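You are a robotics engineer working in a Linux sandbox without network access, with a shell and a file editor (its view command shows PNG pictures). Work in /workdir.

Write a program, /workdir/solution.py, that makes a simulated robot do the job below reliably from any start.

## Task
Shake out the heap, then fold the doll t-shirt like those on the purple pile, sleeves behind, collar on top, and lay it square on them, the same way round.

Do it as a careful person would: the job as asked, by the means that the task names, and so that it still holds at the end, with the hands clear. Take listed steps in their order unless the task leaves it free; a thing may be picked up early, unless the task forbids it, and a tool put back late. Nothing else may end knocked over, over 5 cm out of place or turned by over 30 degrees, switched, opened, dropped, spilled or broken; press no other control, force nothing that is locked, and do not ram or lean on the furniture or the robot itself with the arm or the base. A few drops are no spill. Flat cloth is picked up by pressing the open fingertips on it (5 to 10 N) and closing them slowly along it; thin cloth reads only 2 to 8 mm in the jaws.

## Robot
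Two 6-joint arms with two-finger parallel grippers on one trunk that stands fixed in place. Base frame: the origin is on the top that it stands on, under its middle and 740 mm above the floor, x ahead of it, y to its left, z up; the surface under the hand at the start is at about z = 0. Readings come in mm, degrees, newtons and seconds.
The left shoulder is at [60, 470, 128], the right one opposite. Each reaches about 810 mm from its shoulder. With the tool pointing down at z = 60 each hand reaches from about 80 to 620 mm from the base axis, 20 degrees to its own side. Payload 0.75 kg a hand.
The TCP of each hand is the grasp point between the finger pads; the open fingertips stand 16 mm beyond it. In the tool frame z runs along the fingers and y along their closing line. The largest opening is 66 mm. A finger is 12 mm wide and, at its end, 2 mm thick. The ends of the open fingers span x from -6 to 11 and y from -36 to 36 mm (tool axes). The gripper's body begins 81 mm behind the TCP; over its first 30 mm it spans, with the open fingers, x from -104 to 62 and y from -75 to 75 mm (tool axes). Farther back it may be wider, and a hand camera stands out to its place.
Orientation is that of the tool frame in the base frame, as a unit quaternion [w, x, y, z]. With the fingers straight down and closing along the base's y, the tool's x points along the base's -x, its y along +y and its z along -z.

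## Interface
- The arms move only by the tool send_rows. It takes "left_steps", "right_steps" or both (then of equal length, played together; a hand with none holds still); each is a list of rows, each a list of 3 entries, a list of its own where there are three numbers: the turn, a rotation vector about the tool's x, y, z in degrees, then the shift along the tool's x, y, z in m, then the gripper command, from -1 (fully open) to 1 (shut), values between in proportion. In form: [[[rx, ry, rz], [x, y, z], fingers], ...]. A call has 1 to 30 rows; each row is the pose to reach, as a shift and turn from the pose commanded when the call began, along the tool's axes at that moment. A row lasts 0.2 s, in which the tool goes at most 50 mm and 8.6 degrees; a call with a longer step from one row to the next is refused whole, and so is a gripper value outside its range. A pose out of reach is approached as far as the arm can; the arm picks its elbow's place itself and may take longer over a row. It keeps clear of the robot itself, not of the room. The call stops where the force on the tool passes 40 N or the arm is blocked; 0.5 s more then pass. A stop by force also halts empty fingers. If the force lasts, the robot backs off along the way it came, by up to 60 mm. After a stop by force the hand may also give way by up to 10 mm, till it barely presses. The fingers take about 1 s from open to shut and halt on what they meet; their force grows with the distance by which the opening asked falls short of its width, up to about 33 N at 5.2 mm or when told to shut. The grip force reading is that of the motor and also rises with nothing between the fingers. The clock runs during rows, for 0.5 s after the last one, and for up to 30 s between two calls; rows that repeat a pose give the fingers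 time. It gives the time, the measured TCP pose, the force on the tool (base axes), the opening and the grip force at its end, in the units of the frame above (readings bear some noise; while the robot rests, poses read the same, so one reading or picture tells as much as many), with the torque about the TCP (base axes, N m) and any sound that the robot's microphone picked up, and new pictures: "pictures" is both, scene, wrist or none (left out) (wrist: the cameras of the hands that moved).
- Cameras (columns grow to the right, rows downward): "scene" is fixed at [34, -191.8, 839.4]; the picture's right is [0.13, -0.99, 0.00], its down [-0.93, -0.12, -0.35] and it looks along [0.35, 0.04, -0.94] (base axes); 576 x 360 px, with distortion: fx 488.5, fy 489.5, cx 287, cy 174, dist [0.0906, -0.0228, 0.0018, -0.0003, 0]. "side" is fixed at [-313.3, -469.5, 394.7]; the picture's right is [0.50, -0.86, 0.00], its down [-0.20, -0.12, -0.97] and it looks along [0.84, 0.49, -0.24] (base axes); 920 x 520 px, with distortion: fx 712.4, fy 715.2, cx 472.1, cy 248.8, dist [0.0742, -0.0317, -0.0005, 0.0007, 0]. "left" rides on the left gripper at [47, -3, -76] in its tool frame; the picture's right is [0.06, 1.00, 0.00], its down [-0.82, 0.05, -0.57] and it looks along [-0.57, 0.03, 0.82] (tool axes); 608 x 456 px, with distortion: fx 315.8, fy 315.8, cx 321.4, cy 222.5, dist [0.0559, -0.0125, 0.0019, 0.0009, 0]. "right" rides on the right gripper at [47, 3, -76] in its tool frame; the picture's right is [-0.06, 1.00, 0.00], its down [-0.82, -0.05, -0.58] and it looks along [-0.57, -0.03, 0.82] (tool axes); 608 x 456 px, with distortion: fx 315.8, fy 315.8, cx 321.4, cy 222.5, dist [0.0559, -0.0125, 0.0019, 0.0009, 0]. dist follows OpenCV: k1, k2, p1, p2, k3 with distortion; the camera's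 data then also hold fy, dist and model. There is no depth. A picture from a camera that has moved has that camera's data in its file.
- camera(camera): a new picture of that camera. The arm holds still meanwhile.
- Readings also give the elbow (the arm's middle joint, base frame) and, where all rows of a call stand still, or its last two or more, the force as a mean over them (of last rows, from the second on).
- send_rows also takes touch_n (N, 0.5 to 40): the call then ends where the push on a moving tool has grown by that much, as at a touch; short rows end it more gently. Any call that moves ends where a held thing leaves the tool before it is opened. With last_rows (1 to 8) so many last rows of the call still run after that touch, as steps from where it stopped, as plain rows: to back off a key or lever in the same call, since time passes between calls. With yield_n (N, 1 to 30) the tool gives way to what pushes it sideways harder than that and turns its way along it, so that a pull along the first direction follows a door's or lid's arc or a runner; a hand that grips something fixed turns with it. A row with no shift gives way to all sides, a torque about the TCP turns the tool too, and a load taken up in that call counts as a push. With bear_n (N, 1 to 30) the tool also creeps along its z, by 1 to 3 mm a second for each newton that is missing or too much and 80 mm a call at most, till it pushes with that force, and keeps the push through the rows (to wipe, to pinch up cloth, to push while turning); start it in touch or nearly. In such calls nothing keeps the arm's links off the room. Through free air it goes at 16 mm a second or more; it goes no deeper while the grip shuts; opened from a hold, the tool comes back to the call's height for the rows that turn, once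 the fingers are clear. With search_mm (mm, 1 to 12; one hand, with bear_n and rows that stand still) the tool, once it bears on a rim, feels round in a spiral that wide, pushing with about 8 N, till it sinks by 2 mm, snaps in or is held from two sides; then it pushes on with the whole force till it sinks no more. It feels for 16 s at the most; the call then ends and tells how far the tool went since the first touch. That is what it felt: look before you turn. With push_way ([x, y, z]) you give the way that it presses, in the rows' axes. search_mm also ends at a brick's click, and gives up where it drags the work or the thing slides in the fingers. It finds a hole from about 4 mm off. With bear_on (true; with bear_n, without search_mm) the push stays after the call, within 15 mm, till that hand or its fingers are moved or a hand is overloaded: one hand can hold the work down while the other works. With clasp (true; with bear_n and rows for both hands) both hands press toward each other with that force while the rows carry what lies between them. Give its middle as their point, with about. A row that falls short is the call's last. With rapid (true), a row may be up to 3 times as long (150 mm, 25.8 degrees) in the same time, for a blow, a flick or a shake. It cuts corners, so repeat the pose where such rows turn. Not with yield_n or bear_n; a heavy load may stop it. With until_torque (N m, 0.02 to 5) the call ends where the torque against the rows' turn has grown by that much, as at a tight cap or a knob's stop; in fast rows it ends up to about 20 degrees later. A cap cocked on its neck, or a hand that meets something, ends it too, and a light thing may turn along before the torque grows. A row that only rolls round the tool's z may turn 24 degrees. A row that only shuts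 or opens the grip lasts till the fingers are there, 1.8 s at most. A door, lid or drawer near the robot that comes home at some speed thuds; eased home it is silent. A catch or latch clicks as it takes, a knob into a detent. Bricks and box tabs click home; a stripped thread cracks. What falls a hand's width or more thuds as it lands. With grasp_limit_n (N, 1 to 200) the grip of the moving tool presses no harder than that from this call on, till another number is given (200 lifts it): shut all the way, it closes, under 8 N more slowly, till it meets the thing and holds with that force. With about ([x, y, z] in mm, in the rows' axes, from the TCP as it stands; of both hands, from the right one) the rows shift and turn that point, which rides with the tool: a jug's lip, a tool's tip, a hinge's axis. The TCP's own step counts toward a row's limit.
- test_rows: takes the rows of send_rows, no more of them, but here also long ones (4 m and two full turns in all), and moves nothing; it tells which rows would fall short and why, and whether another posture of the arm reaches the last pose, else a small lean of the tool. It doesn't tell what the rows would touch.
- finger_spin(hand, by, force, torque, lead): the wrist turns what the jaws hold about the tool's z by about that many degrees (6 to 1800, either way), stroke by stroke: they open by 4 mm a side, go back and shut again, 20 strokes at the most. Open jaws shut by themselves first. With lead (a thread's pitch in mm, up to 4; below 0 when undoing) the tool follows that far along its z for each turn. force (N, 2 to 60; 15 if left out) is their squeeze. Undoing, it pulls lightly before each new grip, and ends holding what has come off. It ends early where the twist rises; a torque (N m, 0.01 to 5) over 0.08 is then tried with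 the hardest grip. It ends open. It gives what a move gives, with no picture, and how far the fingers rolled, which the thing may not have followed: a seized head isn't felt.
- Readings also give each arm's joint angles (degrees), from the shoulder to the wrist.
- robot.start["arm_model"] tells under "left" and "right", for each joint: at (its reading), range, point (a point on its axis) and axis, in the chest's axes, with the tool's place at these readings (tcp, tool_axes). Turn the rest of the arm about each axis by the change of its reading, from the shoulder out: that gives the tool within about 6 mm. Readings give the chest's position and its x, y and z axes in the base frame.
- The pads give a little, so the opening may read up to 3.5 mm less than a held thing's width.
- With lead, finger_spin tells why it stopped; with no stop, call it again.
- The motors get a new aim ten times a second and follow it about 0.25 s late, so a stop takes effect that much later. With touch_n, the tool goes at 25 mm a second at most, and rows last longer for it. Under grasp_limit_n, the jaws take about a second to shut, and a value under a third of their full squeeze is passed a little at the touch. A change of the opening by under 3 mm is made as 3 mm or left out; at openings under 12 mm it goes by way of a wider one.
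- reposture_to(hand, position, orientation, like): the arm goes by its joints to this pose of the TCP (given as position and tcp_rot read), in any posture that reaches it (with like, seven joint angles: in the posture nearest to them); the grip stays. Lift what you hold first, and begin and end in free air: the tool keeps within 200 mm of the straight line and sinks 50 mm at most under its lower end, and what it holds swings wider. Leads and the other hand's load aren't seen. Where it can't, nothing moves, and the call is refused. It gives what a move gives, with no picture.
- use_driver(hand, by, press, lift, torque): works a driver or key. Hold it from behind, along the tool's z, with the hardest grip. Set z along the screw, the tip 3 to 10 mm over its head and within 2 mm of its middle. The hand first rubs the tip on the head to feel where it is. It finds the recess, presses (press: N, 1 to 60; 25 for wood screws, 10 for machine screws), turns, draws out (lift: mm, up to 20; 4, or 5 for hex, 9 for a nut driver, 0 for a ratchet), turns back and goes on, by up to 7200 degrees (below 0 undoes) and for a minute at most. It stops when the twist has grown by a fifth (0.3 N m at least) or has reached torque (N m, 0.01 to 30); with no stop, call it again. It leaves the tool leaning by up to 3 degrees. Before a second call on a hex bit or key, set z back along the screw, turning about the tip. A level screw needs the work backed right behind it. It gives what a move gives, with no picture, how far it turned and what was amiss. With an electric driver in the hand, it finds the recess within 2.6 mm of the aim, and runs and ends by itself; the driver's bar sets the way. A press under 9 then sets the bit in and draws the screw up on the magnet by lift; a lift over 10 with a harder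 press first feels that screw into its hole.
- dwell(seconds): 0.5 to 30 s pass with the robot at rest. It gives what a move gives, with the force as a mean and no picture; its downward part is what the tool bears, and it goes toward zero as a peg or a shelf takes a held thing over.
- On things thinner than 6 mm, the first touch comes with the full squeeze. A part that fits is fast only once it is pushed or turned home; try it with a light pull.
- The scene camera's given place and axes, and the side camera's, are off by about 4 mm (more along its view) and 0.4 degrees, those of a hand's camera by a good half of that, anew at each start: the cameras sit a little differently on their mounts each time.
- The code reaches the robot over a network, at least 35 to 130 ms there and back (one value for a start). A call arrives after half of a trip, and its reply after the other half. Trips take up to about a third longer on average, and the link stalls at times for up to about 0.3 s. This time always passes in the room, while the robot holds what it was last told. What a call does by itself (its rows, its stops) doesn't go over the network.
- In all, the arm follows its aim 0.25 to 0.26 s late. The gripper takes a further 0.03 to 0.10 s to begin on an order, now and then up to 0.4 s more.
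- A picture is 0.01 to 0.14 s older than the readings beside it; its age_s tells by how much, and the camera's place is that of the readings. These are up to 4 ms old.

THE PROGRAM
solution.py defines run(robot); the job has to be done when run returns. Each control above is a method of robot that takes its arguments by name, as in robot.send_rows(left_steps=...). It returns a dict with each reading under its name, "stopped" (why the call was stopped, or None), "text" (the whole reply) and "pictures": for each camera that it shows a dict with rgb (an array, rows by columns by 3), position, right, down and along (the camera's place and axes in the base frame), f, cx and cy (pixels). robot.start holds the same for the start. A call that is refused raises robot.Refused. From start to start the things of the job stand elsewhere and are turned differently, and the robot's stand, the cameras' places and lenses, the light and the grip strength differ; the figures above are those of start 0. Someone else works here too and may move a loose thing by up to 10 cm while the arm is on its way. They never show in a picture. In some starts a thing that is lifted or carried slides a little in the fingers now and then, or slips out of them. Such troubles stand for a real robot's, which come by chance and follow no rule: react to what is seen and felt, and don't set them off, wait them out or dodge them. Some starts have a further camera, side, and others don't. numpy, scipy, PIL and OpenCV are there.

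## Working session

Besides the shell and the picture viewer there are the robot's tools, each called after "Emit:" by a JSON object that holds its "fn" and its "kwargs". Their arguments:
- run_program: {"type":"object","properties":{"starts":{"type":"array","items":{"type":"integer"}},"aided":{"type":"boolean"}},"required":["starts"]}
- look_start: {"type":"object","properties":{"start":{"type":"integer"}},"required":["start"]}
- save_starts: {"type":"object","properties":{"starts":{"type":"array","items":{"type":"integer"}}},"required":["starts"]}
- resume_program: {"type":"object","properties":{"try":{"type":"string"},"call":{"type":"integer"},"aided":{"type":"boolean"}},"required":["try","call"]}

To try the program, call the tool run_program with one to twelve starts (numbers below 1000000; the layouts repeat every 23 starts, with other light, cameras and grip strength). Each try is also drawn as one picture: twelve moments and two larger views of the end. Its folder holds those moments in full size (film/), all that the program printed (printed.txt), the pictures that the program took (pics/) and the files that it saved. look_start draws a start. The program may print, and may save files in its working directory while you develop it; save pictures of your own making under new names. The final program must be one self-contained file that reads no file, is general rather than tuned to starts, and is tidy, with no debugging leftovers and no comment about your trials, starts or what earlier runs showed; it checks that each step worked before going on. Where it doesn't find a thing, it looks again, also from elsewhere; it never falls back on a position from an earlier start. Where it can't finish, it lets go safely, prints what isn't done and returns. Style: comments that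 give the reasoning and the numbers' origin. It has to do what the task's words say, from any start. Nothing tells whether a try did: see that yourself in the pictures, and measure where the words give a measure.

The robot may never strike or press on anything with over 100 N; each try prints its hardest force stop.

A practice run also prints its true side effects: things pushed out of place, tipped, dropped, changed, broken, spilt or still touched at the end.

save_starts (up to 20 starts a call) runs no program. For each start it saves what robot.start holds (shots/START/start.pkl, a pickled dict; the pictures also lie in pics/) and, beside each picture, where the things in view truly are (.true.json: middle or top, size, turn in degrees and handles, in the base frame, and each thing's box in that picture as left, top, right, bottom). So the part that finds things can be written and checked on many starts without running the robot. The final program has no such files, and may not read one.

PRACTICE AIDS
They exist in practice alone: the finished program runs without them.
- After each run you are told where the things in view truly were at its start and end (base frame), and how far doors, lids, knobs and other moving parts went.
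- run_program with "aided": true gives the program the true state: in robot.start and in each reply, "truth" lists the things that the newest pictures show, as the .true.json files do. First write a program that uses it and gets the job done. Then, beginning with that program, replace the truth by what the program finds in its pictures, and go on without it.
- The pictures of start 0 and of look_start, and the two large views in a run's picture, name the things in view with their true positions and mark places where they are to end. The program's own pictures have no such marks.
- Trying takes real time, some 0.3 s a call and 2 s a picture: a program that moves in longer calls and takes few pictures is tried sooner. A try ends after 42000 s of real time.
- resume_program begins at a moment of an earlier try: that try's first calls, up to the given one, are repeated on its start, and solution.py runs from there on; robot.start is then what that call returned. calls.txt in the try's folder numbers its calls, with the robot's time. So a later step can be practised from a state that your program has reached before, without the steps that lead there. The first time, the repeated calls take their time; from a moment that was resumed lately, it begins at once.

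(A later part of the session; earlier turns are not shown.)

```bash
cd /workdir && sed -n 330,700p dev/main.py
```

```text
    d = points - picture['position']
    depth = d @ picture['along']
    x, y = d @ picture['right'] / np.maximum(depth, 1), d @ picture['down'] / np.maximum(depth, 1)
    k1, k2, p1, p2, k3 = picture.get('dist', np.zeros(5))
    r2 = np.minimum(x * x + y * y, 2.5)  # farther out the lens's polynomial would fold back into the picture
    gain = 1 + r2 * (k1 + r2 * (k2 + r2 * k3))
    u = picture['cx'] + picture['f'] * (x * gain + 2 * p1 * x * y + p2 * (r2 + 2 * x * x))
    v = picture['cy'] + picture.get('fy', picture['f']) * (y * gain + p1 * (r2 + 2 * y * y) + 2 * p2 * x * y)
    return np.where(depth > 1, u, -1).astype(np.float32), v.astype(np.float32)


class View:
    """What a picture shows of a level plane at this height. Cells that are neither cloth nor wood are unknown."""
    LAYERS = ('purple', 'orange', 'cloth', 'wood')

    def __init__(self, picture, height, offset=NIL, hidden=NOTHING):
        self.camera, self.height = np.array(picture['position']), height
        u, v = project(picture, np.dstack([GRID + offset, np.full(GRID.shape[:2], height)]))
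        rgb = cv2.GaussianBlur(picture['rgb'].astype(np.float32), (0, 0), 0.6)
        self.inside = (u >= 0) & (v >= 0) & (u <= rgb.shape[1] - 1) & (v <= rgb.shape[0] - 1)
        # Ratios of colours do not change with shade. log(blue / green) is about 0.5 on the cloth, 0 on the robot,
        # -0.3 on the wood and below -0.5 on the print; log(red / blue) is 0.5 on the wood and over 0.9 on the print.
        tone = np.log(cv2.remap(rgb, u, v, cv2.INTER_LINEAR) + 4.0)
        blue, red, shown = tone[..., 2] - tone[..., 1], tone[..., 0] - tone[..., 1], self.inside & ~hidden
        self.purple = shown & (blue > 0.14) & (red > 0.08)
        self.orange = shown & (blue < -0.42) & (red - blue > 0.84)
        self.cloth = self.purple | self.orange | (shown & (red > 0.36))
        self.wood = shown & ~self.cloth & (blue < -0.12) & (tone[..., 1] > np.log(64.0))

    @property
    def known(self):
        return self.cloth | self.wood

    def fill(self, other):
        """Take from the other view what lies outside this one."""
        for layer in self.LAYERS + ('inside',):
            setattr(self, layer, np.where(self.inside, getattr(self, layer), getattr(other, layer)))


def sample(field, points):
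    index = np.clip(np.round((points - ORIGIN) / CELL).astype(int), 0, np.array(field.shape) - 1)
    return field[index[..., 0], index[..., 1]]


def depth_map(mask, known=True):
    """Distance to the mask's edge, positive inside. Borders with unknown cells do not count as its edge."""
    inside, outside = (cv2.distanceTransform(cells.astype(np.uint8), cv2.DIST_L2, 5)
                       for cells in (mask | np.logical_not(known), ~mask))
    return CELL * np.clip(np.where(mask, inside, -outside), -100, 100)


def blobs(mask, least):
    """The mask's connected parts of at least this area, largest first, without specks and holes."""
    speck = cv2.getStructuringElement(cv2.MORPH_ELLIPSE, (5, 5))
    mask = cv2.morphologyEx(mask.astype(np.uint8), cv2.MORPH_OPEN, speck)
    contours = cv2.findContours(mask, cv2.RETR_EXTERNAL, cv2.CHAIN_APPROX_NONE)[0]
    return [cv2.drawContours(np.zeros_like(mask), [contour], -1, 1, -1) > 0
            for contour in sorted(contours, key=cv2.contourArea, reverse=True)
            if cv2.contourArea(contour) * CELL ** 2 >= least]


def cleaned(mask, least):
    """The mask without holes and without parts under this area."""
    return np.any([NOTHING] + blobs(mask, least), axis=0)


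def purple_things(view):
    """Patches of cloth, largely purple, of at least an eighth of a folded shirt's area."""
    return [blob for blob in blobs(view.cloth, 3000.0) if (view.purple & blob).sum() > 0.4 * blob.sum()]


def prints(mask):
    """Patches of at least a quarter of the area of a shirt's print."""
    return blobs(mask, 1200.0)


def outline(mask):
    contour = max(cv2.findContours(mask.astype(np.uint8), cv2.RETR_EXTERNAL, cv2.CHAIN_APPROX_NONE)[0], key=len)
    return contour[:, 0, ::-1] * CELL + ORIGIN


def offset_between(view, other, xy, radius, reach):
    """The shift from where one view has the purple round xy to where the other has it, and how well they then agree.

    Arms and cameras are each off by some mm. A hand's camera shares its hand's error, so it is the one to aim by.
    """
    cells = int(reach / CELL)
    near = np.linalg.norm(GRID - xy[:2], axis=-1) < radius
    seen = (2 * other.purple.astype(np.float32) - 1) * other.known * near
    i, j = np.nonzero(seen)
    if not len(i):
        return NIL, 0.0
    expected = np.clip(depth_map(view.purple, view.known) / 4.0, -1, 1) * view.known
    expected = np.pad(expected, cells).astype(np.float32)
    window = np.s_[i.min():i.max() + 1 + 2 * cells, j.min():j.max() + 1 + 2 * cells]
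    seen = seen[i.min():i.max() + 1, j.min():j.max() + 1]
    overlap = cv2.matchTemplate(np.abs(expected[window]), np.abs(seen), cv2.TM_CCORR)
    score = cv2.matchTemplate(expected[window], seen, cv2.TM_CCORR) / np.maximum(overlap, 0.3 * len(i))
    shifts = -CELL * np.stack(np.meshgrid(*[np.arange(-cells, cells + 1)] * 2, indexing='ij'), -1)
    # Along a straight edge all shifts fit alike; the small price on length then picks the shortest.
    best = np.unravel_index(np.argmax(score - 0.09 * (shifts ** 2).sum(-1) / reach ** 2), score.shape)
    return shifts[best], float(score[best])


def overlook(arms, hand, spot):
    """A picture of the spot by the hand's camera, from 210 up and 24 degrees off the tool's axis, over the fingers."""
    out, distance = radial(hand, spot), np.linalg.norm(spot - SHOULDER[hand][:2])
    stand = np.clip(distance - 100.0, 260.0, 560.0)
    lean = np.degrees(np.arctan2(distance - stand, 210.0)) - 24.0
    tip = at(SHOULDER[hand][:2] + stand * unit(out), 210.0)
    arms.move({hand: [Pose(tip, out, lean * unit(out), WIDEST)]}, step=48)
    return arms.picture(hand)


def fill_in(arms, view, spots, hidden):
    """Let the nearer hand look wherever the view misses one of the spots, or nearly so.

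    It aims half way back to the view's border, so that the two views share a band by which they are joined.
    """
    for spot in spots:
        beyond = -sample(depth_map(view.inside), spot)
        if beyond > -10.0:
            aim = spot + 0.5 * beyond * unit(heading(GRID[view.inside].mean(0) - spot))
            picture = overlook(arms, 'left' if spot[1] > -60.0 else 'right', aim)
            offset, _ = offset_between(view, View(picture, view.height, hidden=hidden), spot, beyond + 200.0, 40.0)
            log(' fill', spot, offset, _)
            view.fill(View(picture, view.height, offset, hidden))
            park(arms)


# ---------------------------------------------------------------- seeing: patterns fitted to the maps
def mirrored(side):
    return [(a, -b) for a, b in reversed(side)]


def edge_points(line):
    """Points and outward normals along a line that runs anticlockwise round the cloth."""
    points, normals = [], []
    for a, b in zip(np.array(line[:-1], float), np.array(line[1:], float)):
        length = np.linalg.norm(b - a)
        count = max(2, int(length / 10))
        points += [a + (b - a) * (k + 0.5) / count for k in range(count)]
        normals += [np.array([b[1] - a[1], a[0] - b[0]]) / length] * count
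    return np.array(points), np.array(normals)


def fit_edges(parts, centre, reach, angles):
    """The frame in which lines best match the edges of their masks, and the mean misfit.

    parts holds (mask, known, line). The first line's middle is sought within reach of centre, coarsely, then finely.
    Probes 4 mm to each side of a line should find the mask's edge at that distance. Under 5 is a good fit.
    """
    patterns = [edge_points(line) for _, _, line in parts]
    anchor = patterns[0][0].mean(0)
    probes = [(np.where(known, depth_map(mask, known), np.nan),
               np.vstack([points - 4 * normals, points + 4 * normals]) - anchor, np.repeat([4.0, -4.0], len(points)))
              for (mask, known, _), (points, normals) in zip(parts, patterns)]

    def misfit(spots, angle):  # a stray edge counts 15 at most and an unknown one 4, as a poor match
        turning = np.array([unit(angle), unit(angle + 90.0)])
        errors = np.hstack([np.abs(sample(depth, spots[:, None] + points @ turning) - wanted)
                            for depth, points, wanted in probes])
        return np.nan_to_num(np.minimum(errors, 15.0), nan=4.0).mean(1)

    def best_of(centre, reach, step, choices):
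        spots = centre + np.stack(np.meshgrid(*[np.arange(-reach, reach + 0.1, step)] * 2), -1).reshape(-1, 2)
        table = np.array([misfit(spots, angle) for angle in choices])
        k, n = np.unravel_index(table.argmin(), table.shape)
        return table[k, n], spots[n], choices[k]

    _, spot, angle = best_of(centre, reach, 7.0, angles)
    cost, spot, angle = best_of(spot, 9.0, 1.5, angle + np.arange(-6.0, 6.1, 1.0))
    return Frame(Frame(spot, angle).place(-anchor), angle), float(cost)


def fit_near(parts, guess, reach, swing):
    """As fit_edges, within reach and swing of the frame that is guessed."""
    centre = guess.place(edge_points(parts[0][2])[0].mean(0))
    return fit_edges(parts, centre, reach, guess.angle + np.arange(-swing, swing + 1.0, 6.0))


# The shirt's pattern, measured on it as it lies flat, from the middle between the collar's two points.
LENGTH, HALF_WIDTH = 338.0, 128.0
COLLAR_SIDE = [(-9.0, 18.0), (0.0, 41.0), (-20.0, 74.0)]
COLLAR = mirrored(COLLAR_SIDE) + COLLAR_SIDE
CHEST_SIDE = [(-104.0, 18.0), (-115.0, 38.0), (-140.0, 45.0), (-165.0, 36.0)]  # the upper part of the print
CHEST = mirrored(CHEST_SIDE) + CHEST_SIDE
# The side creases' distance from the middle at shoulder and hem, for the right side (-1) and the left (1). They lie
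# within the pile's 81, as the springy folds unroll later on: the right one, which is made first, a little while the
# other is made, and both by up to 20 mm at the hem while the strip is halved. The hem has to stay hidden even so.
CREASES = {-1: (73.0, 66.0), 1: (77.0, 62.0)}
HALF_STRIP = 66.0  # half the width that this leaves at the hem
# A folded shirt of the pile and its print, measured from its middle. Each is 20 thick, and its face is rounded.
FOLDED_HALF = np.array([89.0, 81.5])  # half its length and width
FOLDED_SIDE = [(74.0, 15.0), (84.0, 38.0), (72.0, 52.0), (66.0, 72.0), (40.0, 80.0), (-66.0, 73.0), (-86.0, 59.0)]
PRINT_SIDE = [(-25.0, 28.0), (-45.0, 46.0), (-72.0, 46.0), (-86.0, 32.0)]
Look = namedtuple('Look', 'face rim mark')  # the height of the top face's rim, its outline and the print's
PILE = Look(33.0, *(mirrored(side) + side + mirrored(side)[:1] for side in (FOLDED_SIDE, PRINT_SIDE)))
STACK_FACE = 60.0  # with the new shirt on it

# Places for a hand to look at when something is not found. The right hand's three cover its reach between them.
OUTSKIRTS = [(250.0, 200.0), (450.0, 120.0), (620.0, -80.0), (600.0, -380.0), (330.0, -520.0)]
LOOKOUTS = [(260.0, -440.0), (440.0, -440.0), (300.0, -290.0)]

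Sight = namedtuple('Sight', 'view mask')
Shirt = namedtuple('Shirt', 'frame length open_sides misfit')  # sides are 1 for left and -1 for right


def footprint(pile, margin):
    """The cells under the pile, taken as a square, and within the margin round it."""
    return (np.abs(pile.local(GRID)) < 82.0 + margin).all(-1)


def around(mask):
    """The cells that a thing on the table may cover in a view at the pile's height, where it shifts by up to 12 mm."""
    return depth_map(mask) > -12.0


def see_shirt(arms, pile, spots=()):
    """The loose shirt: the largest purple thing beside the pile.

    The view is filled in where it misses one of the spots or cuts the shirt off. If the shirt does not show at all,
    the hands search the outskirts of the area that they reach.
    """
    park(arms)
    hidden = footprint(pile, 20.0)
    view = View(arms.picture('scene'), 5.0, hidden=hidden)  # the edge of the spread shirt is about that high
    truths(arms, 'LOOK')
    found = purple_things(view)
    fill_in(arms, view, np.array([*spots, *(outline(found[0])[::20] if found else OUTSKIRTS)]), hidden)
    found = purple_things(view)
    if not found:
        raise Halt('the shirt is not to be seen')
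    return Sight(view, found[0])


def see_lying(arms, pile, guess):
    """Find collar and hem of the shirt that lies near the guess, and which of its sleeves still stick out."""
    spots = guess.place([(0.0, 0.0), (-15.0, 65.0), (-15.0, -65.0), (-LENGTH, 100.0), (-LENGTH, -100.0)])
    sight = see_shirt(arms, pile, spots)
    for reach in (42.0, 140.0):  # the wider search is for a shirt that someone has moved
        collar, collar_misfit = fit_near([(sight.mask, sight.view.known, COLLAR)], guess, reach, 18.0)
        if collar_misfit < 4.5:
            break
    edge = Frame(collar.origin, guess.angle).local(outline(sight.mask))
    length = -edge[np.abs(edge[:, 1]) < 8.0, 0].min(initial=0.0)
    upper = edge[edge[:, 0] > -170.0, 1]  # the sleeves end 146 from the collar
    open_sides = [side for side in (-1, 1) if (side * upper).max(initial=0.0) > HALF_WIDTH]
    left, right = (side * (HALF_WIDTH if side in open_sides else HALF_STRIP) for side in (1, -1))
    skirt = [(70.0, left), (0.0, left), (0.0, right), (70.0, right)]
    hem = Frame(collar.origin, guess.angle).moved(-length)
    hem, hem_misfit = fit_near([(sight.mask, sight.view.known, skirt)], hem, 56.0, 18.0)
    axis = collar.origin - hem.origin
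    log('lying', collar.origin, collar.angle, collar_misfit, '|', hem.origin, hem.angle, hem_misfit, '|', heading(axis), np.linalg.norm(axis))
    frame = Frame(collar.origin, heading(axis))
    return sight, Shirt(frame, float(np.linalg.norm(axis)), open_sides, max(collar_misfit, hem_misfit))


def top_face(view, mask):
    """The mask without the side that the camera sees under the face, which takes up two thirds of the height."""
    side = (view.camera[:2] - GRID) * 0.67 * view.height / view.camera[2]
    return mask & sample(mask | ~view.known, GRID + side)


def fit_pile(view, look, guess):
    """Fits of the look round each print in the view, as (frame, misfit).

    A part of a square fits it four ways, so only the quarter turn round the guess is tried, if there is one.
    """
    angles = guess.angle + np.arange(-48.0, 49.0, 6.0) if guess else np.arange(0.0, 360.0, 6.0)
    for mark in prints(view.orange):
        near = view.cloth & (np.linalg.norm(GRID - GRID[mark].mean(0), axis=-1) < 190.0)  # the far corners are at 160
        if (view.purple & near).sum() > mark.sum():
            known = view.wood | near
            yield fit_edges([(top_face(view, near), known, look.rim), (mark, known, look.mark)],
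                            GRID[near].mean(0), 63.0, angles)


def pile_views(arms, height, guess, hidden):
    """One view after another: the scene camera's, then the right hand's of the guess and of the lookouts."""
    park(arms, aloft=True)
    yield View(arms.picture('scene'), height, hidden=hidden)
    for spot in ([guess.origin] if guess else []) + LOOKOUTS:
        yield View(overlook(arms, 'right', np.array(spot)), height, hidden=hidden)


def see_pile(arms, look, guess=None, hidden=NOTHING):
    """The pile's frame, from the first view that shows two thirds of it and fits its look."""
    for view in pile_views(arms, look.face, guess, hidden):
        pile, misfit = min(fit_pile(view, look, guess), key=lambda fit: fit[1], default=(None, np.inf))
        log('PILE', *(() if pile is None else (pile.origin, pile.angle, misfit, view.known[footprint(pile, 0.0)].mean())))
        truths(arms, ' rel', pile)
        if misfit < 7.0 and view.known[footprint(pile, 0.0)].mean() > 0.65:
            return pile
    raise Halt('the pile is not to be seen')


def fold_end(view, pile):
    """How far ahead of the pile's middle the cloth begins: normally at the folds' end, far behind it."""
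    cloth = pile.local(GRID[top_face(view, cleaned(view.cloth, 300.0))])
    return cloth[np.abs(cloth[:, 1]) < 65.0, 0].min(initial=0.0)


def see_top(arms, pile):
    """The pile with the new shirt on it: its frame, the look by which it is followed from now on, and the top collar.

    The collar is None where it does not show as it should.
    """
    aside = ~footprint(pile, 90.0)
    for view in pile_views(arms, STACK_FACE, pile, aside):
        fill_in(arms, view, pile.place(mirrored(FOLDED_SIDE) + FOLDED_SIDE), aside)
        things, marks = purple_things(view), prints(view.orange)
        if things and marks:
            break
    else:
        raise Halt('the folded shirt is not to be seen')
    pile = pile.moved(np.clip(fold_end(view, pile) + 95.0, -60.0, 15.0))  # the round folds show 95 behind the middle
    lines = []
    for mask in (top_face(view, things[0]), marks[0]):
        corners = cv2.approxPolyDP(pile.local(outline(mask)).astype(np.float32), 3.0, True)[:, 0]
        corners = corners[::1 if cv2.contourArea(corners, oriented=True) > 0 else -1]
        lines.append(np.vstack([corners, corners[:1]]))
    # The print tells the top collar from the pile's, whose points may show up to 10 mm beyond it.
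    for beyond in (0.0, 10.0):
        parts = [(things[0], view.known, COLLAR), (marks[0], view.known, np.array(CHEST) - [beyond, 0.0])]
        collar, misfit = fit_near(parts, pile.moved(90.0), 42.0, 18.0)
        if misfit < 4.0:
            break
    log('TOP', pile.miss(collar), misfit, lines[0].min(0), lines[0].max(0), 'in', pile.origin, pile.angle)
    truths(arms, 'LAID')
    snap(arms)
    return pile, Look(STACK_FACE, *lines), collar if misfit < 5.0 else None


# ---------------------------------------------------------------- pinching, carrying and letting go
Grasp = namedtuple('Grasp', 'pose spot cost')
# The jaws read 0 when empty, 1.4 on a fold of one ply, and 3 to 8 on one of front and back, with or without a flap.
EMPTY, TWO_PLIES, NOT_SHUT = 0.5, 2.2, 16.0


def grasp_options(hand, mask, spot, closings, facing, width, tilts=range(-35, 51, 5)):
    """Pinches near the spot, best first: along one of the closing directions, with the camera within 90 degrees of
    facing, and with the fingers' whole way on the cloth, even if they land 5 mm off. Costs are in mm from the spot."""
    depth = depth_map(mask)
    centres = spot + np.stack(np.meshgrid(*[np.arange(-40.0, 41.0, 2.0)] * 2), -1).reshape(-1, 2)
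    options = []
    for closing in closings:
        line = np.linspace(-width / 2, width / 2, 12)[:, None] * unit(closing)
        cost = np.linalg.norm(centres - spot, axis=1)
        for side in (-11.0, 0.0, 11.0):  # half a finger's width and those 5 mm
            under = sample(depth, centres[:, None] + line + side * unit(closing + 90.0))
            cost += 2.0 * np.maximum(0.0, (under <= 0).mean(1) * width - 4.0)
            if len(closings) > 1:  # where there is a choice, stay along the edge, off the heap's other layers
                cost += 0.15 * under.max(1)
        centre = centres[cost.argmin()]
        twist = wrap(facing + (closing - facing) % 180.0 - 90.0 - radial(hand, centre))
        yaw = radial(hand, centre) + twist
        for tilt in tilts:  # tilted about the closing line, so that both fingertips touch
            pose = Pose(at(centre, 0.0), yaw, tilt * unit(yaw), width)
            excess = strain(hand, pose.raised(3.0))  # 30 is eased by a lean of 8 degrees, which a pinch just bears
            within_stops = abs(twist) < 148 and abs(wrist_angles(hand, pose)[1]) < 155  # of the wrist's roll
            if within_stops and room(hand, pose) > 10 and excess < 30:
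                awkward = 0.03 * abs(twist) + 0.004 * (tilt - 5.0) ** 2 + excess
                options.append(Grasp(pose, spot, cost.min() + awkward))
    return sorted(options, key=lambda grasp: grasp.cost)


def choose(options, gap=40.0):
    """The best pair of grasps that leaves this gap between the arms."""
    pairs = sorted(((a, b) for a in options['left'] for b in options['right']), key=lambda p: p[0].cost + p[1].cost)
    for left, right in pairs[:3000]:
```

```bash
cd /workdir && sed -n 700,1040p dev/main.py
```

```text
    for left, right in pairs[:3000]:
        if clearance(left.pose, right.pose) > gap:
            return {'left': left, 'right': right}
    raise Halt('the two hands cannot both reach the shirt')


def set_down(arms, aims):
    """Bring the open fingertips straight down onto the cloth at their aims, and let the press build up.

    They may be 10 mm lower than they read, so the lag is taken up well above, before they can push the cloth along.
    """
    arms.move(arms.allowing({hand: [aim.raised(28.0)] for hand, aim in aims.items()}))
    arms.move({hand: [aim.shifted(np.clip(arms.lag(hand), -12, 12), 10.0)] for hand, aim in aims.items()})
    for hand in aims:  # one at a time, as a call has one way to press for both
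        arms.press({hand: [arms.pose[hand]] * 9}, PRESS)


def step_over(arms, aims):
    """Open the fingers while they still press, which spreads out what they gathered, and set them down at new aims."""
    opened = {hand: arms.pose[hand].but(width=aim.width) for hand, aim in aims.items()}
    back = {hand: -0.45 * aim.lean for hand, aim in aims.items()}  # leaning hands rise away from each other
    # An arm that sags by 30 mm has to rise this far, or its fingers drag the cloth along.
    arms.move({hand: [opened[hand], opened[hand].shifted(back[hand], 52.0), aim.shifted(back[hand], 45.0)]
               for hand, aim in aims.items()})
    set_down(arms, aims)


def touch(arms, sight, grasps, height=0.0):
    """Set both hands down for their grasps, aiming by their own cameras. Returns the aims."""
    log(' grasp', [(hand, g.pose.tip[:2], round(g.pose.yaw), g.pose.lean) for hand, g in grasps.items()])
    arms.move({hand: [grasp.pose.raised(95.0), grasp.pose.raised(35.0 + height)] for hand, grasp in grasps.items()})
    aims = {}
    for hand, (pose, _, _) in grasps.items():
        if pose.lean @ unit(pose.yaw) < 27.0:  # tilted more, the camera looks too flat, and the last offset serves
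            close_up = View(arms.picture(hand), sight.view.height)
            offset, match = offset_between(sight.view, close_up, pose.tip, 60.0, 24.0)
            log(' offset', hand, offset, match * 100)
            if match < 0.6:  # that is, the views differ in over a fifth of their cells
                raise Halt('the shirt is no longer where it was seen')
            arms.offset[hand] = offset
        # Under the press the soft arm slides outward and along its lean.
        aims[hand] = pose.shifted(arms.offset[hand] - 2.0 * unit(radial(hand, pose.tip)) - 0.1 * pose.lean, height)
    set_down(arms, aims)
    return aims


def gather(arms, aims, nudges):
    """Pinch, and again, wider and nudged, where a hand holds too little.

    Returns where on the map the held cloth lay, with the height that the hand read there. That is taken before the
    pinch, as a hand that slides while it closes takes the cloth along.
    """
    grips = {}
    for enough, last in ((TWO_PLIES, False), (TWO_PLIES, False), (EMPTY, True)):
        grips.update({hand: arms.measured(hand).tip - at(arms.offset[hand], 0.0) for hand in aims})
        arms.pinch(aims)
        rep(arms, 'pinch', aims)
        aims = {hand: aim.shifted(nudges[hand]).but(width=aim.width + 6.0)
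                for hand, aim in aims.items() if not enough <= arms.width(hand) < NOT_SHUT}
        if not aims:
            return grips
        if not last:
            step_over(arms, aims)
    raise Halt('the fingers closed empty')


def take(arms, sight, options):
    """Pinch front and back of the shirt with both hands. A second try goes toward the edge, where the two join."""
    grasps, nudges = choose(options), {}
    for hand, (pose, spot, _) in grasps.items():
        closing = unit(pose.yaw + 90.0)
        nudges[hand] = np.clip((spot - pose.tip[:2]) @ closing, -5.0, 5.0) * closing
    return gather(arms, touch(arms, sight, grasps), nudges)


def carry(arms, ways, **options):
    """Move, and check that the hands still hold the cloth."""
    arms.move(ways, **options)
    if min(arms.width(hand) for hand in ways) < EMPTY:
        raise Halt('the shirt slipped from the fingers')


def together(*stations):
    """The hands' ways through stations that each hold a pose for both."""
    return {hand: [station[hand] for station in stations] for hand in HANDS}


def let_go(arms, aways):
    """Open just enough to free the fold, and leave by the given way, so that the fingers do not lift it again."""
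    opened = {hand: arms.pose[hand].but(width=28.0) for hand in aways}
    arms.move({hand: [opened[hand], opened[hand].shifted(5.0 * away, 2.0), opened[hand].shifted(17.0 * away, 45.0)]
               for hand, away in aways.items()}, step=16)


def slip_off(arms, back):
    """Leave a fold that the leaning fingers lie under: open about the lower finger and draw out sideways."""
    ways = {}
    for hand, pose in arms.pose.items():
        upper = pose.axes[:, 1] * np.sign(pose.axes[2, 1])
        opened = pose.but(tip=pose.tip + 12.0 * abs(upper[2]) * upper, width=30.0)
        ways[hand] = [opened, opened.shifted(24.0 * back, 14.0), opened.shifted(26.0 * back, 50.0)]
    arms.move(ways, step=12)


def release(arms):
    """After a failed step: lower whatever is still held to the pile's height, let go and draw the hands clear."""
    holding = {hand: pose for hand, pose in arms.pose.items() if pose.width == 0 and arms.width(hand) >= EMPTY}
    if holding:
        lowered = {hand: [pose.but(tip=at(pose.tip, min(pose.tip[2], STACK_FACE)))] for hand, pose in holding.items()}
        arms.attempt(lowered, step=30)
    arms.attempt({hand: [pose.but(width=max(pose.width, 30.0))] for hand, pose in arms.pose.items()}, rest=2)
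    with suppress(Halt):
        park(arms)


def press_and_slide(arms, rows, force=5.0):
    """Slide cloth under the open fingertips. The poses lie a row apart, 10 mm over the touch."""
    arms.move({hand: [poses[0].raised(75.0), poses[0]] for hand, poses in rows.items()})
    # Four rows on the spot let the press build up, and one at the end lets the arm catch up.
    rows = {hand: [eased(hand, pose) for pose in poses[:1] * 4 + poses + poses[-1:]] for hand, poses in rows.items()}
    if not arms.press(rows, force):
        raise Halt('a hand was stopped on the cloth')
    rep(arms, 'slid', rows)


# ---------------------------------------------------------------- shaking out and smoothing
# Where the shirt is spread: lying across in front of the robot, so that the left hand has both shoulders in reach and
# the right hand both corners of the hem.
SPREAD = Frame((345.0, 98.0), 75.0)
SPAN = 172.0  # half the distance between the pinches on the cuffs that leaves the shirt just taut


def abreast(centre, z, half, turn=0.0, leans=(24.0, 24.0)):
    """Both hands shut, facing each other on a line that is turned so far from the base's y."""
    out = unit(90.0 + turn)
    return {hand: Pose(at(np.array(centre) + side * half * out, z), turn - side * 90.0, -side * inward * out, 0.0)
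            for hand, side, inward in zip(HANDS, (1, -1), leans)}


def shake_out(arms, sight, again):
    """Take the shirt by its cuffs; lift, shake and lay it down. The sleeves are the heap's two farthest ends, and once
    it has been laid down by them, they are what reaches farthest to its sides."""
    edge = outline(sight.mask)
    chords = edge[:, None] - edge
    spans = np.abs(chords @ SPREAD.left) if again else np.linalg.norm(chords, axis=-1)
    ends = sorted(edge[list(np.unravel_index(spans.argmax(), spans.shape))], key=lambda p: -p[1])
    # The fingers close along the cuffs, roughly across the line between the ends; along it they catch the body too.
    closings = heading(ends[0] - ends[1]) + np.arange(90.0, 151.0, 10.0)
    take(arms, sight, {hand: grasp_options(hand, sight.mask, end, closings, radial(hand, end), 42.0)
                       for hand, end in zip(HANDS, ends)})
    # One hand rises first, which draws its sleeve out of the heap without winding the body round the other.
    # At a height of 380 the shirt hangs free.
    rises = {'right': (70.0, [(360, 250, 125), (330, 380, 125), (320, 380, SPAN)]),
             'left': (22.0, [(330, 25, 70), (330, 115, 75), (320, 380, SPAN)])}
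    carry(arms, {hand: [arms.pose[hand].raised(first)] + [abreast((x, -45), z, half)[hand] for x, z, half in then]
                 for hand, (first, then) in rises.items()})
    # Two quick strokes of 100 mm shake it. Rapid rows cut corners, so each turning point is given twice.
    high = {hand: eased(hand, pose.raised(40.0)) for hand, pose in arms.pose.items()}
    strokes = (-100.0, -100.0, 0.0, 0.0) * 2 + (-40.0,)
    carry(arms, together(high))
    carry(arms, {hand: [pose.raised(z) for z in strokes] for hand, pose in high.items()}, step=140, rapid=True, rest=2)
    rep(arms, 'shaken')
    # The hem touches down first and trails. The hands overshoot and come back, so that the yoke, which hangs over the
    # line between the cuffs, lands flat; the slack that this leaves is a pleat across the chest.
    way = [abreast((310, -70), 340, SPAN, part * SPREAD.angle, (12.0, 12.0)) for part in (0.33, 0.67)]
    way += [abreast(SPREAD.place([ahead, 0]), z, half, SPREAD.angle, (-4.0, 0.0))
            for ahead, z, half in ((-205, 300, SPAN), (-197, 230, SPAN), (8, 100, SPAN), (-95, 12, SPAN + 4))]
    carry(arms, together(*way))
    rep(arms, 'laid')
    let_go(arms, {'left': SPREAD.left, 'right': -SPREAD.left})


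def smooth(arms, shirt):
    """One hand holds the collar down while the other wipes the hem away by the missing length and 24 mm for slip.

    Both press some 30 mm within the cloth, and their bodies lean apart, out of each other's way.
    """
    frame = shirt.frame
    holder = Pose(at(frame.place([-28.0, 0.0]), 10.0), frame.angle - 180.0, -31.0 * frame.ahead, 62.0)
    wiper = Pose(at(frame.place([32.0 - shirt.length, 0.0]), 10.0), frame.angle, 31.0 * frame.ahead, 62.0)
    wipe = [wiper.shifted(-pull * frame.ahead) for pull in np.arange(0.0, LENGTH - shirt.length + 30.0, 12.0)]
    press_and_slide(arms, {'left': [holder] * len(wipe), 'right': wipe})


# ---------------------------------------------------------------- folding the sides behind
def tuck(arms, sight, shirt):
    """Fold an open side under, by two pinches on the crease, closed across it.

    The pinches rise inward to the top, where side and sleeve hang free, then sink outward, so that this flap trails
    and comes to lie underneath. They end just beyond where they began, which draws the body flat.
    """
    frame, side = shirt.frame, shirt.open_sides[0]
    out = side * frame.left
    # The sleeves reach 128 beyond the creases. The second lift stays that low, so that the first fold stays down.
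    top = 140.0 if len(shirt.open_sides) == 2 else 125.0
    # The pinches lie some 20 mm within the shoulder seam and the hem.
    spots = frame.place(np.column_stack([(-42.0, 18.0 - shirt.length), side * np.array(CREASES[side])]))
    grips = take(arms, sight, {hand: grasp_options(hand, sight.mask, spot, [frame.angle + 90.0], facing, 40.0)
                               for hand, spot, facing in zip(HANDS, spots, (frame.angle - 180.0, frame.angle))})
    log(' from', frame.local(grips['left'][:2]), frame.local(grips['right'][:2]))
    held = dict(arms.pose)
    # The hands draw 10 mm apart to keep the crease taut, and by what the shirt lacks of its length.
    taut = {hand: grips[hand][:2] + arms.offset[hand] + apart * frame.ahead
            for hand, apart in zip(HANDS, (5.0, -5.0 - max(0.0, LENGTH - shirt.length)))}

    def way(*stations):  # each tells how far out, how high, and how far the hands have rolled over with the fold
        return {hand: [pose.but(tip=at(taut[hand] + outward * out, z), lean=pose.lean - roll * out)
                       for outward, z, roll in stations] for hand, pose in held.items()}

    carry(arms, way((-30, 40, 0), (-0.9 * top, 0.85 * top, 10), (-top - 10, top, 25)), step=25)
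    carry(arms, way((-0.8 * top, 0.85 * top, 30), (-40, 58, 40), (-8, 26, 45), (8, 17, 45)), step=20)
    rep(arms, 'tucked')
    slip_off(arms, out)


# Where the strip lies for the last fold: along the robot's front, with room for the pile behind its hem, and with both
# hands in reach of its waist all the way over the pile.
RUNWAY = Frame((656.0, 12.0), 27.0)


def turn_strip(arms, shirt):
    """Slide the strip to the runway with a hand on each end; lifted, its folds would open."""
    frames = {part: shirt.frame.toward(RUNWAY, part) for part in np.linspace(0.0, 1.0, 22)}

    def way(ahead, apart, z, turn):
        return [Pose(at(frame.place([ahead + part * apart, 0.0]), z), frame.angle + turn, NIL, 30.0)
                for part, frame in frames.items()]

    # The hands press 60 mm from the ends, where the flaps lie under them, and draw 14 mm apart to keep it straight.
    press_and_slide(arms, {'left': way(-62.0, 7.0, 18.0, -90.0), 'right': way(-280.0, -7.0, 12.0, 90.0)})


def make_strip(arms, pile):
    """Look at the shirt and do what it needs next, till it lies on the runway with both sides folded behind."""
    guess, shakes, trouble = None, 0, 'it does not stay as it is laid'
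    for _ in range(14):  # six rounds if all goes well
        try:
            if guess is None:
                if shakes == 3:
                    break
                shake_out(arms, see_shirt(arms, pile), shakes > 0)
                guess, shakes = SPREAD, shakes + 1
            sight, shirt = see_lying(arms, pile, guess)
            guess = shirt.frame
            if shirt.misfit > 7.0:
                guess, trouble = None, 'it does not lie flat'
            elif len(shirt.open_sides) == 2 and shirt.length < LENGTH - 16.0:  # more than ripples take up
                smooth(arms, shirt)
            elif not prints(sight.view.orange & sight.mask):
                guess, trouble = None, 'it does not lie face up'
            elif shirt.open_sides:
                tuck(arms, sight, shirt)
            elif (np.abs(RUNWAY.miss(shirt.frame)) > (25.0, 25.0, 6.0)).any():
                turn_strip(arms, shirt)
                guess = RUNWAY
            else:
                return sight, shirt
        except Halt as why:
            log('TROUBLE', why)
            trouble = why
            release(arms)
    raise Halt(trouble)


# ---------------------------------------------------------------- pushing the pile
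# The open fingers push on one of the pile's sides: the fold, the right, the collar or the left. It then moves square
# to that side and follows wide bends. Places are complex numbers here, and angles radians.
PUSH_WAYS = np.exp(1j * np.radians([0.0, 85.0, 180.0, -85.0]))  # the sides taper by 5 degrees toward the fold
PUSH_EDGES = np.array([82.0, 78.0, 87.0, 78.0])  # from the middle to where the fingers touch
PILE_RIM = np.array([a + 1j * b for a in (-80.0, 0.0, 80.0) for b in (-80.0, 0.0, 80.0)])
PUSH_PRICES = np.array([140.0, 120.0, 200.0, 120.0])  # in mm of way; the fingers can miss the collar's points
# In a bend the push has to act (radius of gyration)^2 / (bend's radius) off the middle: 42 mm at this radius. The
# fingers stand 35 mm to each side of the hand, which then goes 20 mm off the middle.
TIGHTEST, OFF_CENTRE = 190.0, 20.0
PUSH_HEIGHT = 7.0  # under the middle of the lowest shirt


def swept(spot, angle, shift, turn):
    """Where a steady motion, with its shift in the pile's own axes, takes the pile."""
    return spot + shift * np.sinc(turn / (2 * np.pi)) * np.exp(1j * (angle + turn / 2)), angle + turn


def pushed(pile, shift, turn):
    spot, angle = swept(complex(*pile.origin), np.radians(pile.angle), shift, turn)
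    return Frame((spot.real, spot.imag), np.degrees(angle))


def side_of(shift):
    return np.round(np.angle(shift) / (np.pi / 2)).astype(int) % 4


def push_price(shift, turn):
    """In mm of way. Bends count extra, and so does sideways drift, which the pile does not follow."""
    own = shift / PUSH_WAYS[side_of(shift)]
    bend = TIGHTEST * turn / np.maximum(own.real, 1.0)
    price = PUSH_PRICES[side_of(shift)] + own.real + 60.0 * bend ** 2 + 1.5 * own.imag ** 2
    return np.where(np.abs(bend) < 1.01, price, np.inf)


def hindrance(free, spot, angle, shift, turn):
    """A further price where pile or fingers come near something, or the hand has to work close to the wall."""
    def space(points):
        return sample(free, np.stack([points.real, points.imag], -1))

    parts = np.linspace(0.0, 1.0, 7)[:, None]
    spots, angles = swept(spot, angle, parts * shift, parts * turn)
    rim = space(spots + np.exp(1j * angles) * PILE_RIM[:, None, None]).min(0)
    side = side_of(shift)
    way = np.exp(1j * angles[0]) * PUSH_WAYS[side]
    fingers = spots[0] - way * (PUSH_EDGES[side] + 35.0 + np.array([[-40j], [40j]]))  # where they come down
    squeezes = (np.minimum(rim[[0, -1]].min(0), 18.0) - rim.min(0),  # the pile on its way
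                8.0 - rim[-1],  # and at its end
                12.0 - space(fingers).min(0),
                200.0 - np.abs(fingers.mean(0) - complex(*SHOULDER['right'][:2])))  # the hand by its own arm
    by_wall = np.maximum(0.0, SIDE_WALL + 100.0 - fingers.imag.mean(0))
    return 30.0 * np.maximum(squeezes, 0.0).sum(0) + 0.05 * by_wall ** 2


def plan_push(free, pile, goal, slack):
    """The first push (shift, turn) of the cheapest series of up to three that ends well within slack of the goal."""
    choices = np.meshgrid(range(4), np.geomspace(25.0, 320.0, 16), np.linspace(-1.0, 1.0, 9))
    side, length, bend = (a.ravel() for a in choices)
    shift, turn = PUSH_WAYS[side] * length, bend * length / TIGHTEST
    start, end = ((complex(*frame.origin), np.radians(frame.angle)) for frame in (pile, goal))
    # The first push is one of these or none, the last one of these or a small miss, and the middle one joins the two.
    misses = np.array([a.ravel() for a in np.meshgrid(*[np.linspace(-0.5, 0.5, 5)] * 3)])
    firsts = np.append(push_price(shift, turn) + hindrance(free, *start, shift, turn), 0.0)
    squares = (misses ** 2).sum(0)
    lasts = np.append(push_price(shift, turn) + hindrance(free, *swept(*end, -shift, -turn), shift, turn),
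                      np.where(squares < 0.4, 300.0 * squares, np.inf))
    misses *= np.array(slack)[:, None]
    a, alpha = swept(*start, np.append(shift, 0.0), np.append(turn, 0.0))
    b, beta = swept(*end, np.append(-shift, misses[0] + 1j * misses[1]), np.append(-turn, np.radians(misses[2])))
    middle_turn = beta - alpha[:, None]
    middle = (b - a[:, None]) / swept(0.0, alpha[:, None], 1.0, middle_turn)[0]
    prices = firsts[:, None] + push_price(middle, middle_turn) + lasts
    i, j = np.unravel_index(np.argsort(prices, axis=None)[:6000], prices.shape)  # worth checking for room
    prices = prices[i, j] + hindrance(free, a[i], alpha[i], middle[i, j], middle_turn[i, j])
    i, j = i[prices.argmin()], j[prices.argmin()]
    log('  plan', prices.min(), [(int(side_of(s)), int(abs(s)), int(np.degrees(t))) for s, t in ([(shift[i], turn[i])] if i < len(shift) else []) + [(middle[i, j], middle_turn[i, j])] + ([(shift[j], turn[j])] if j < len(shift) else [])])
    return (shift[i], turn[i]) if i < len(shift) else (middle[i, j], middle_turn[i, j])
```

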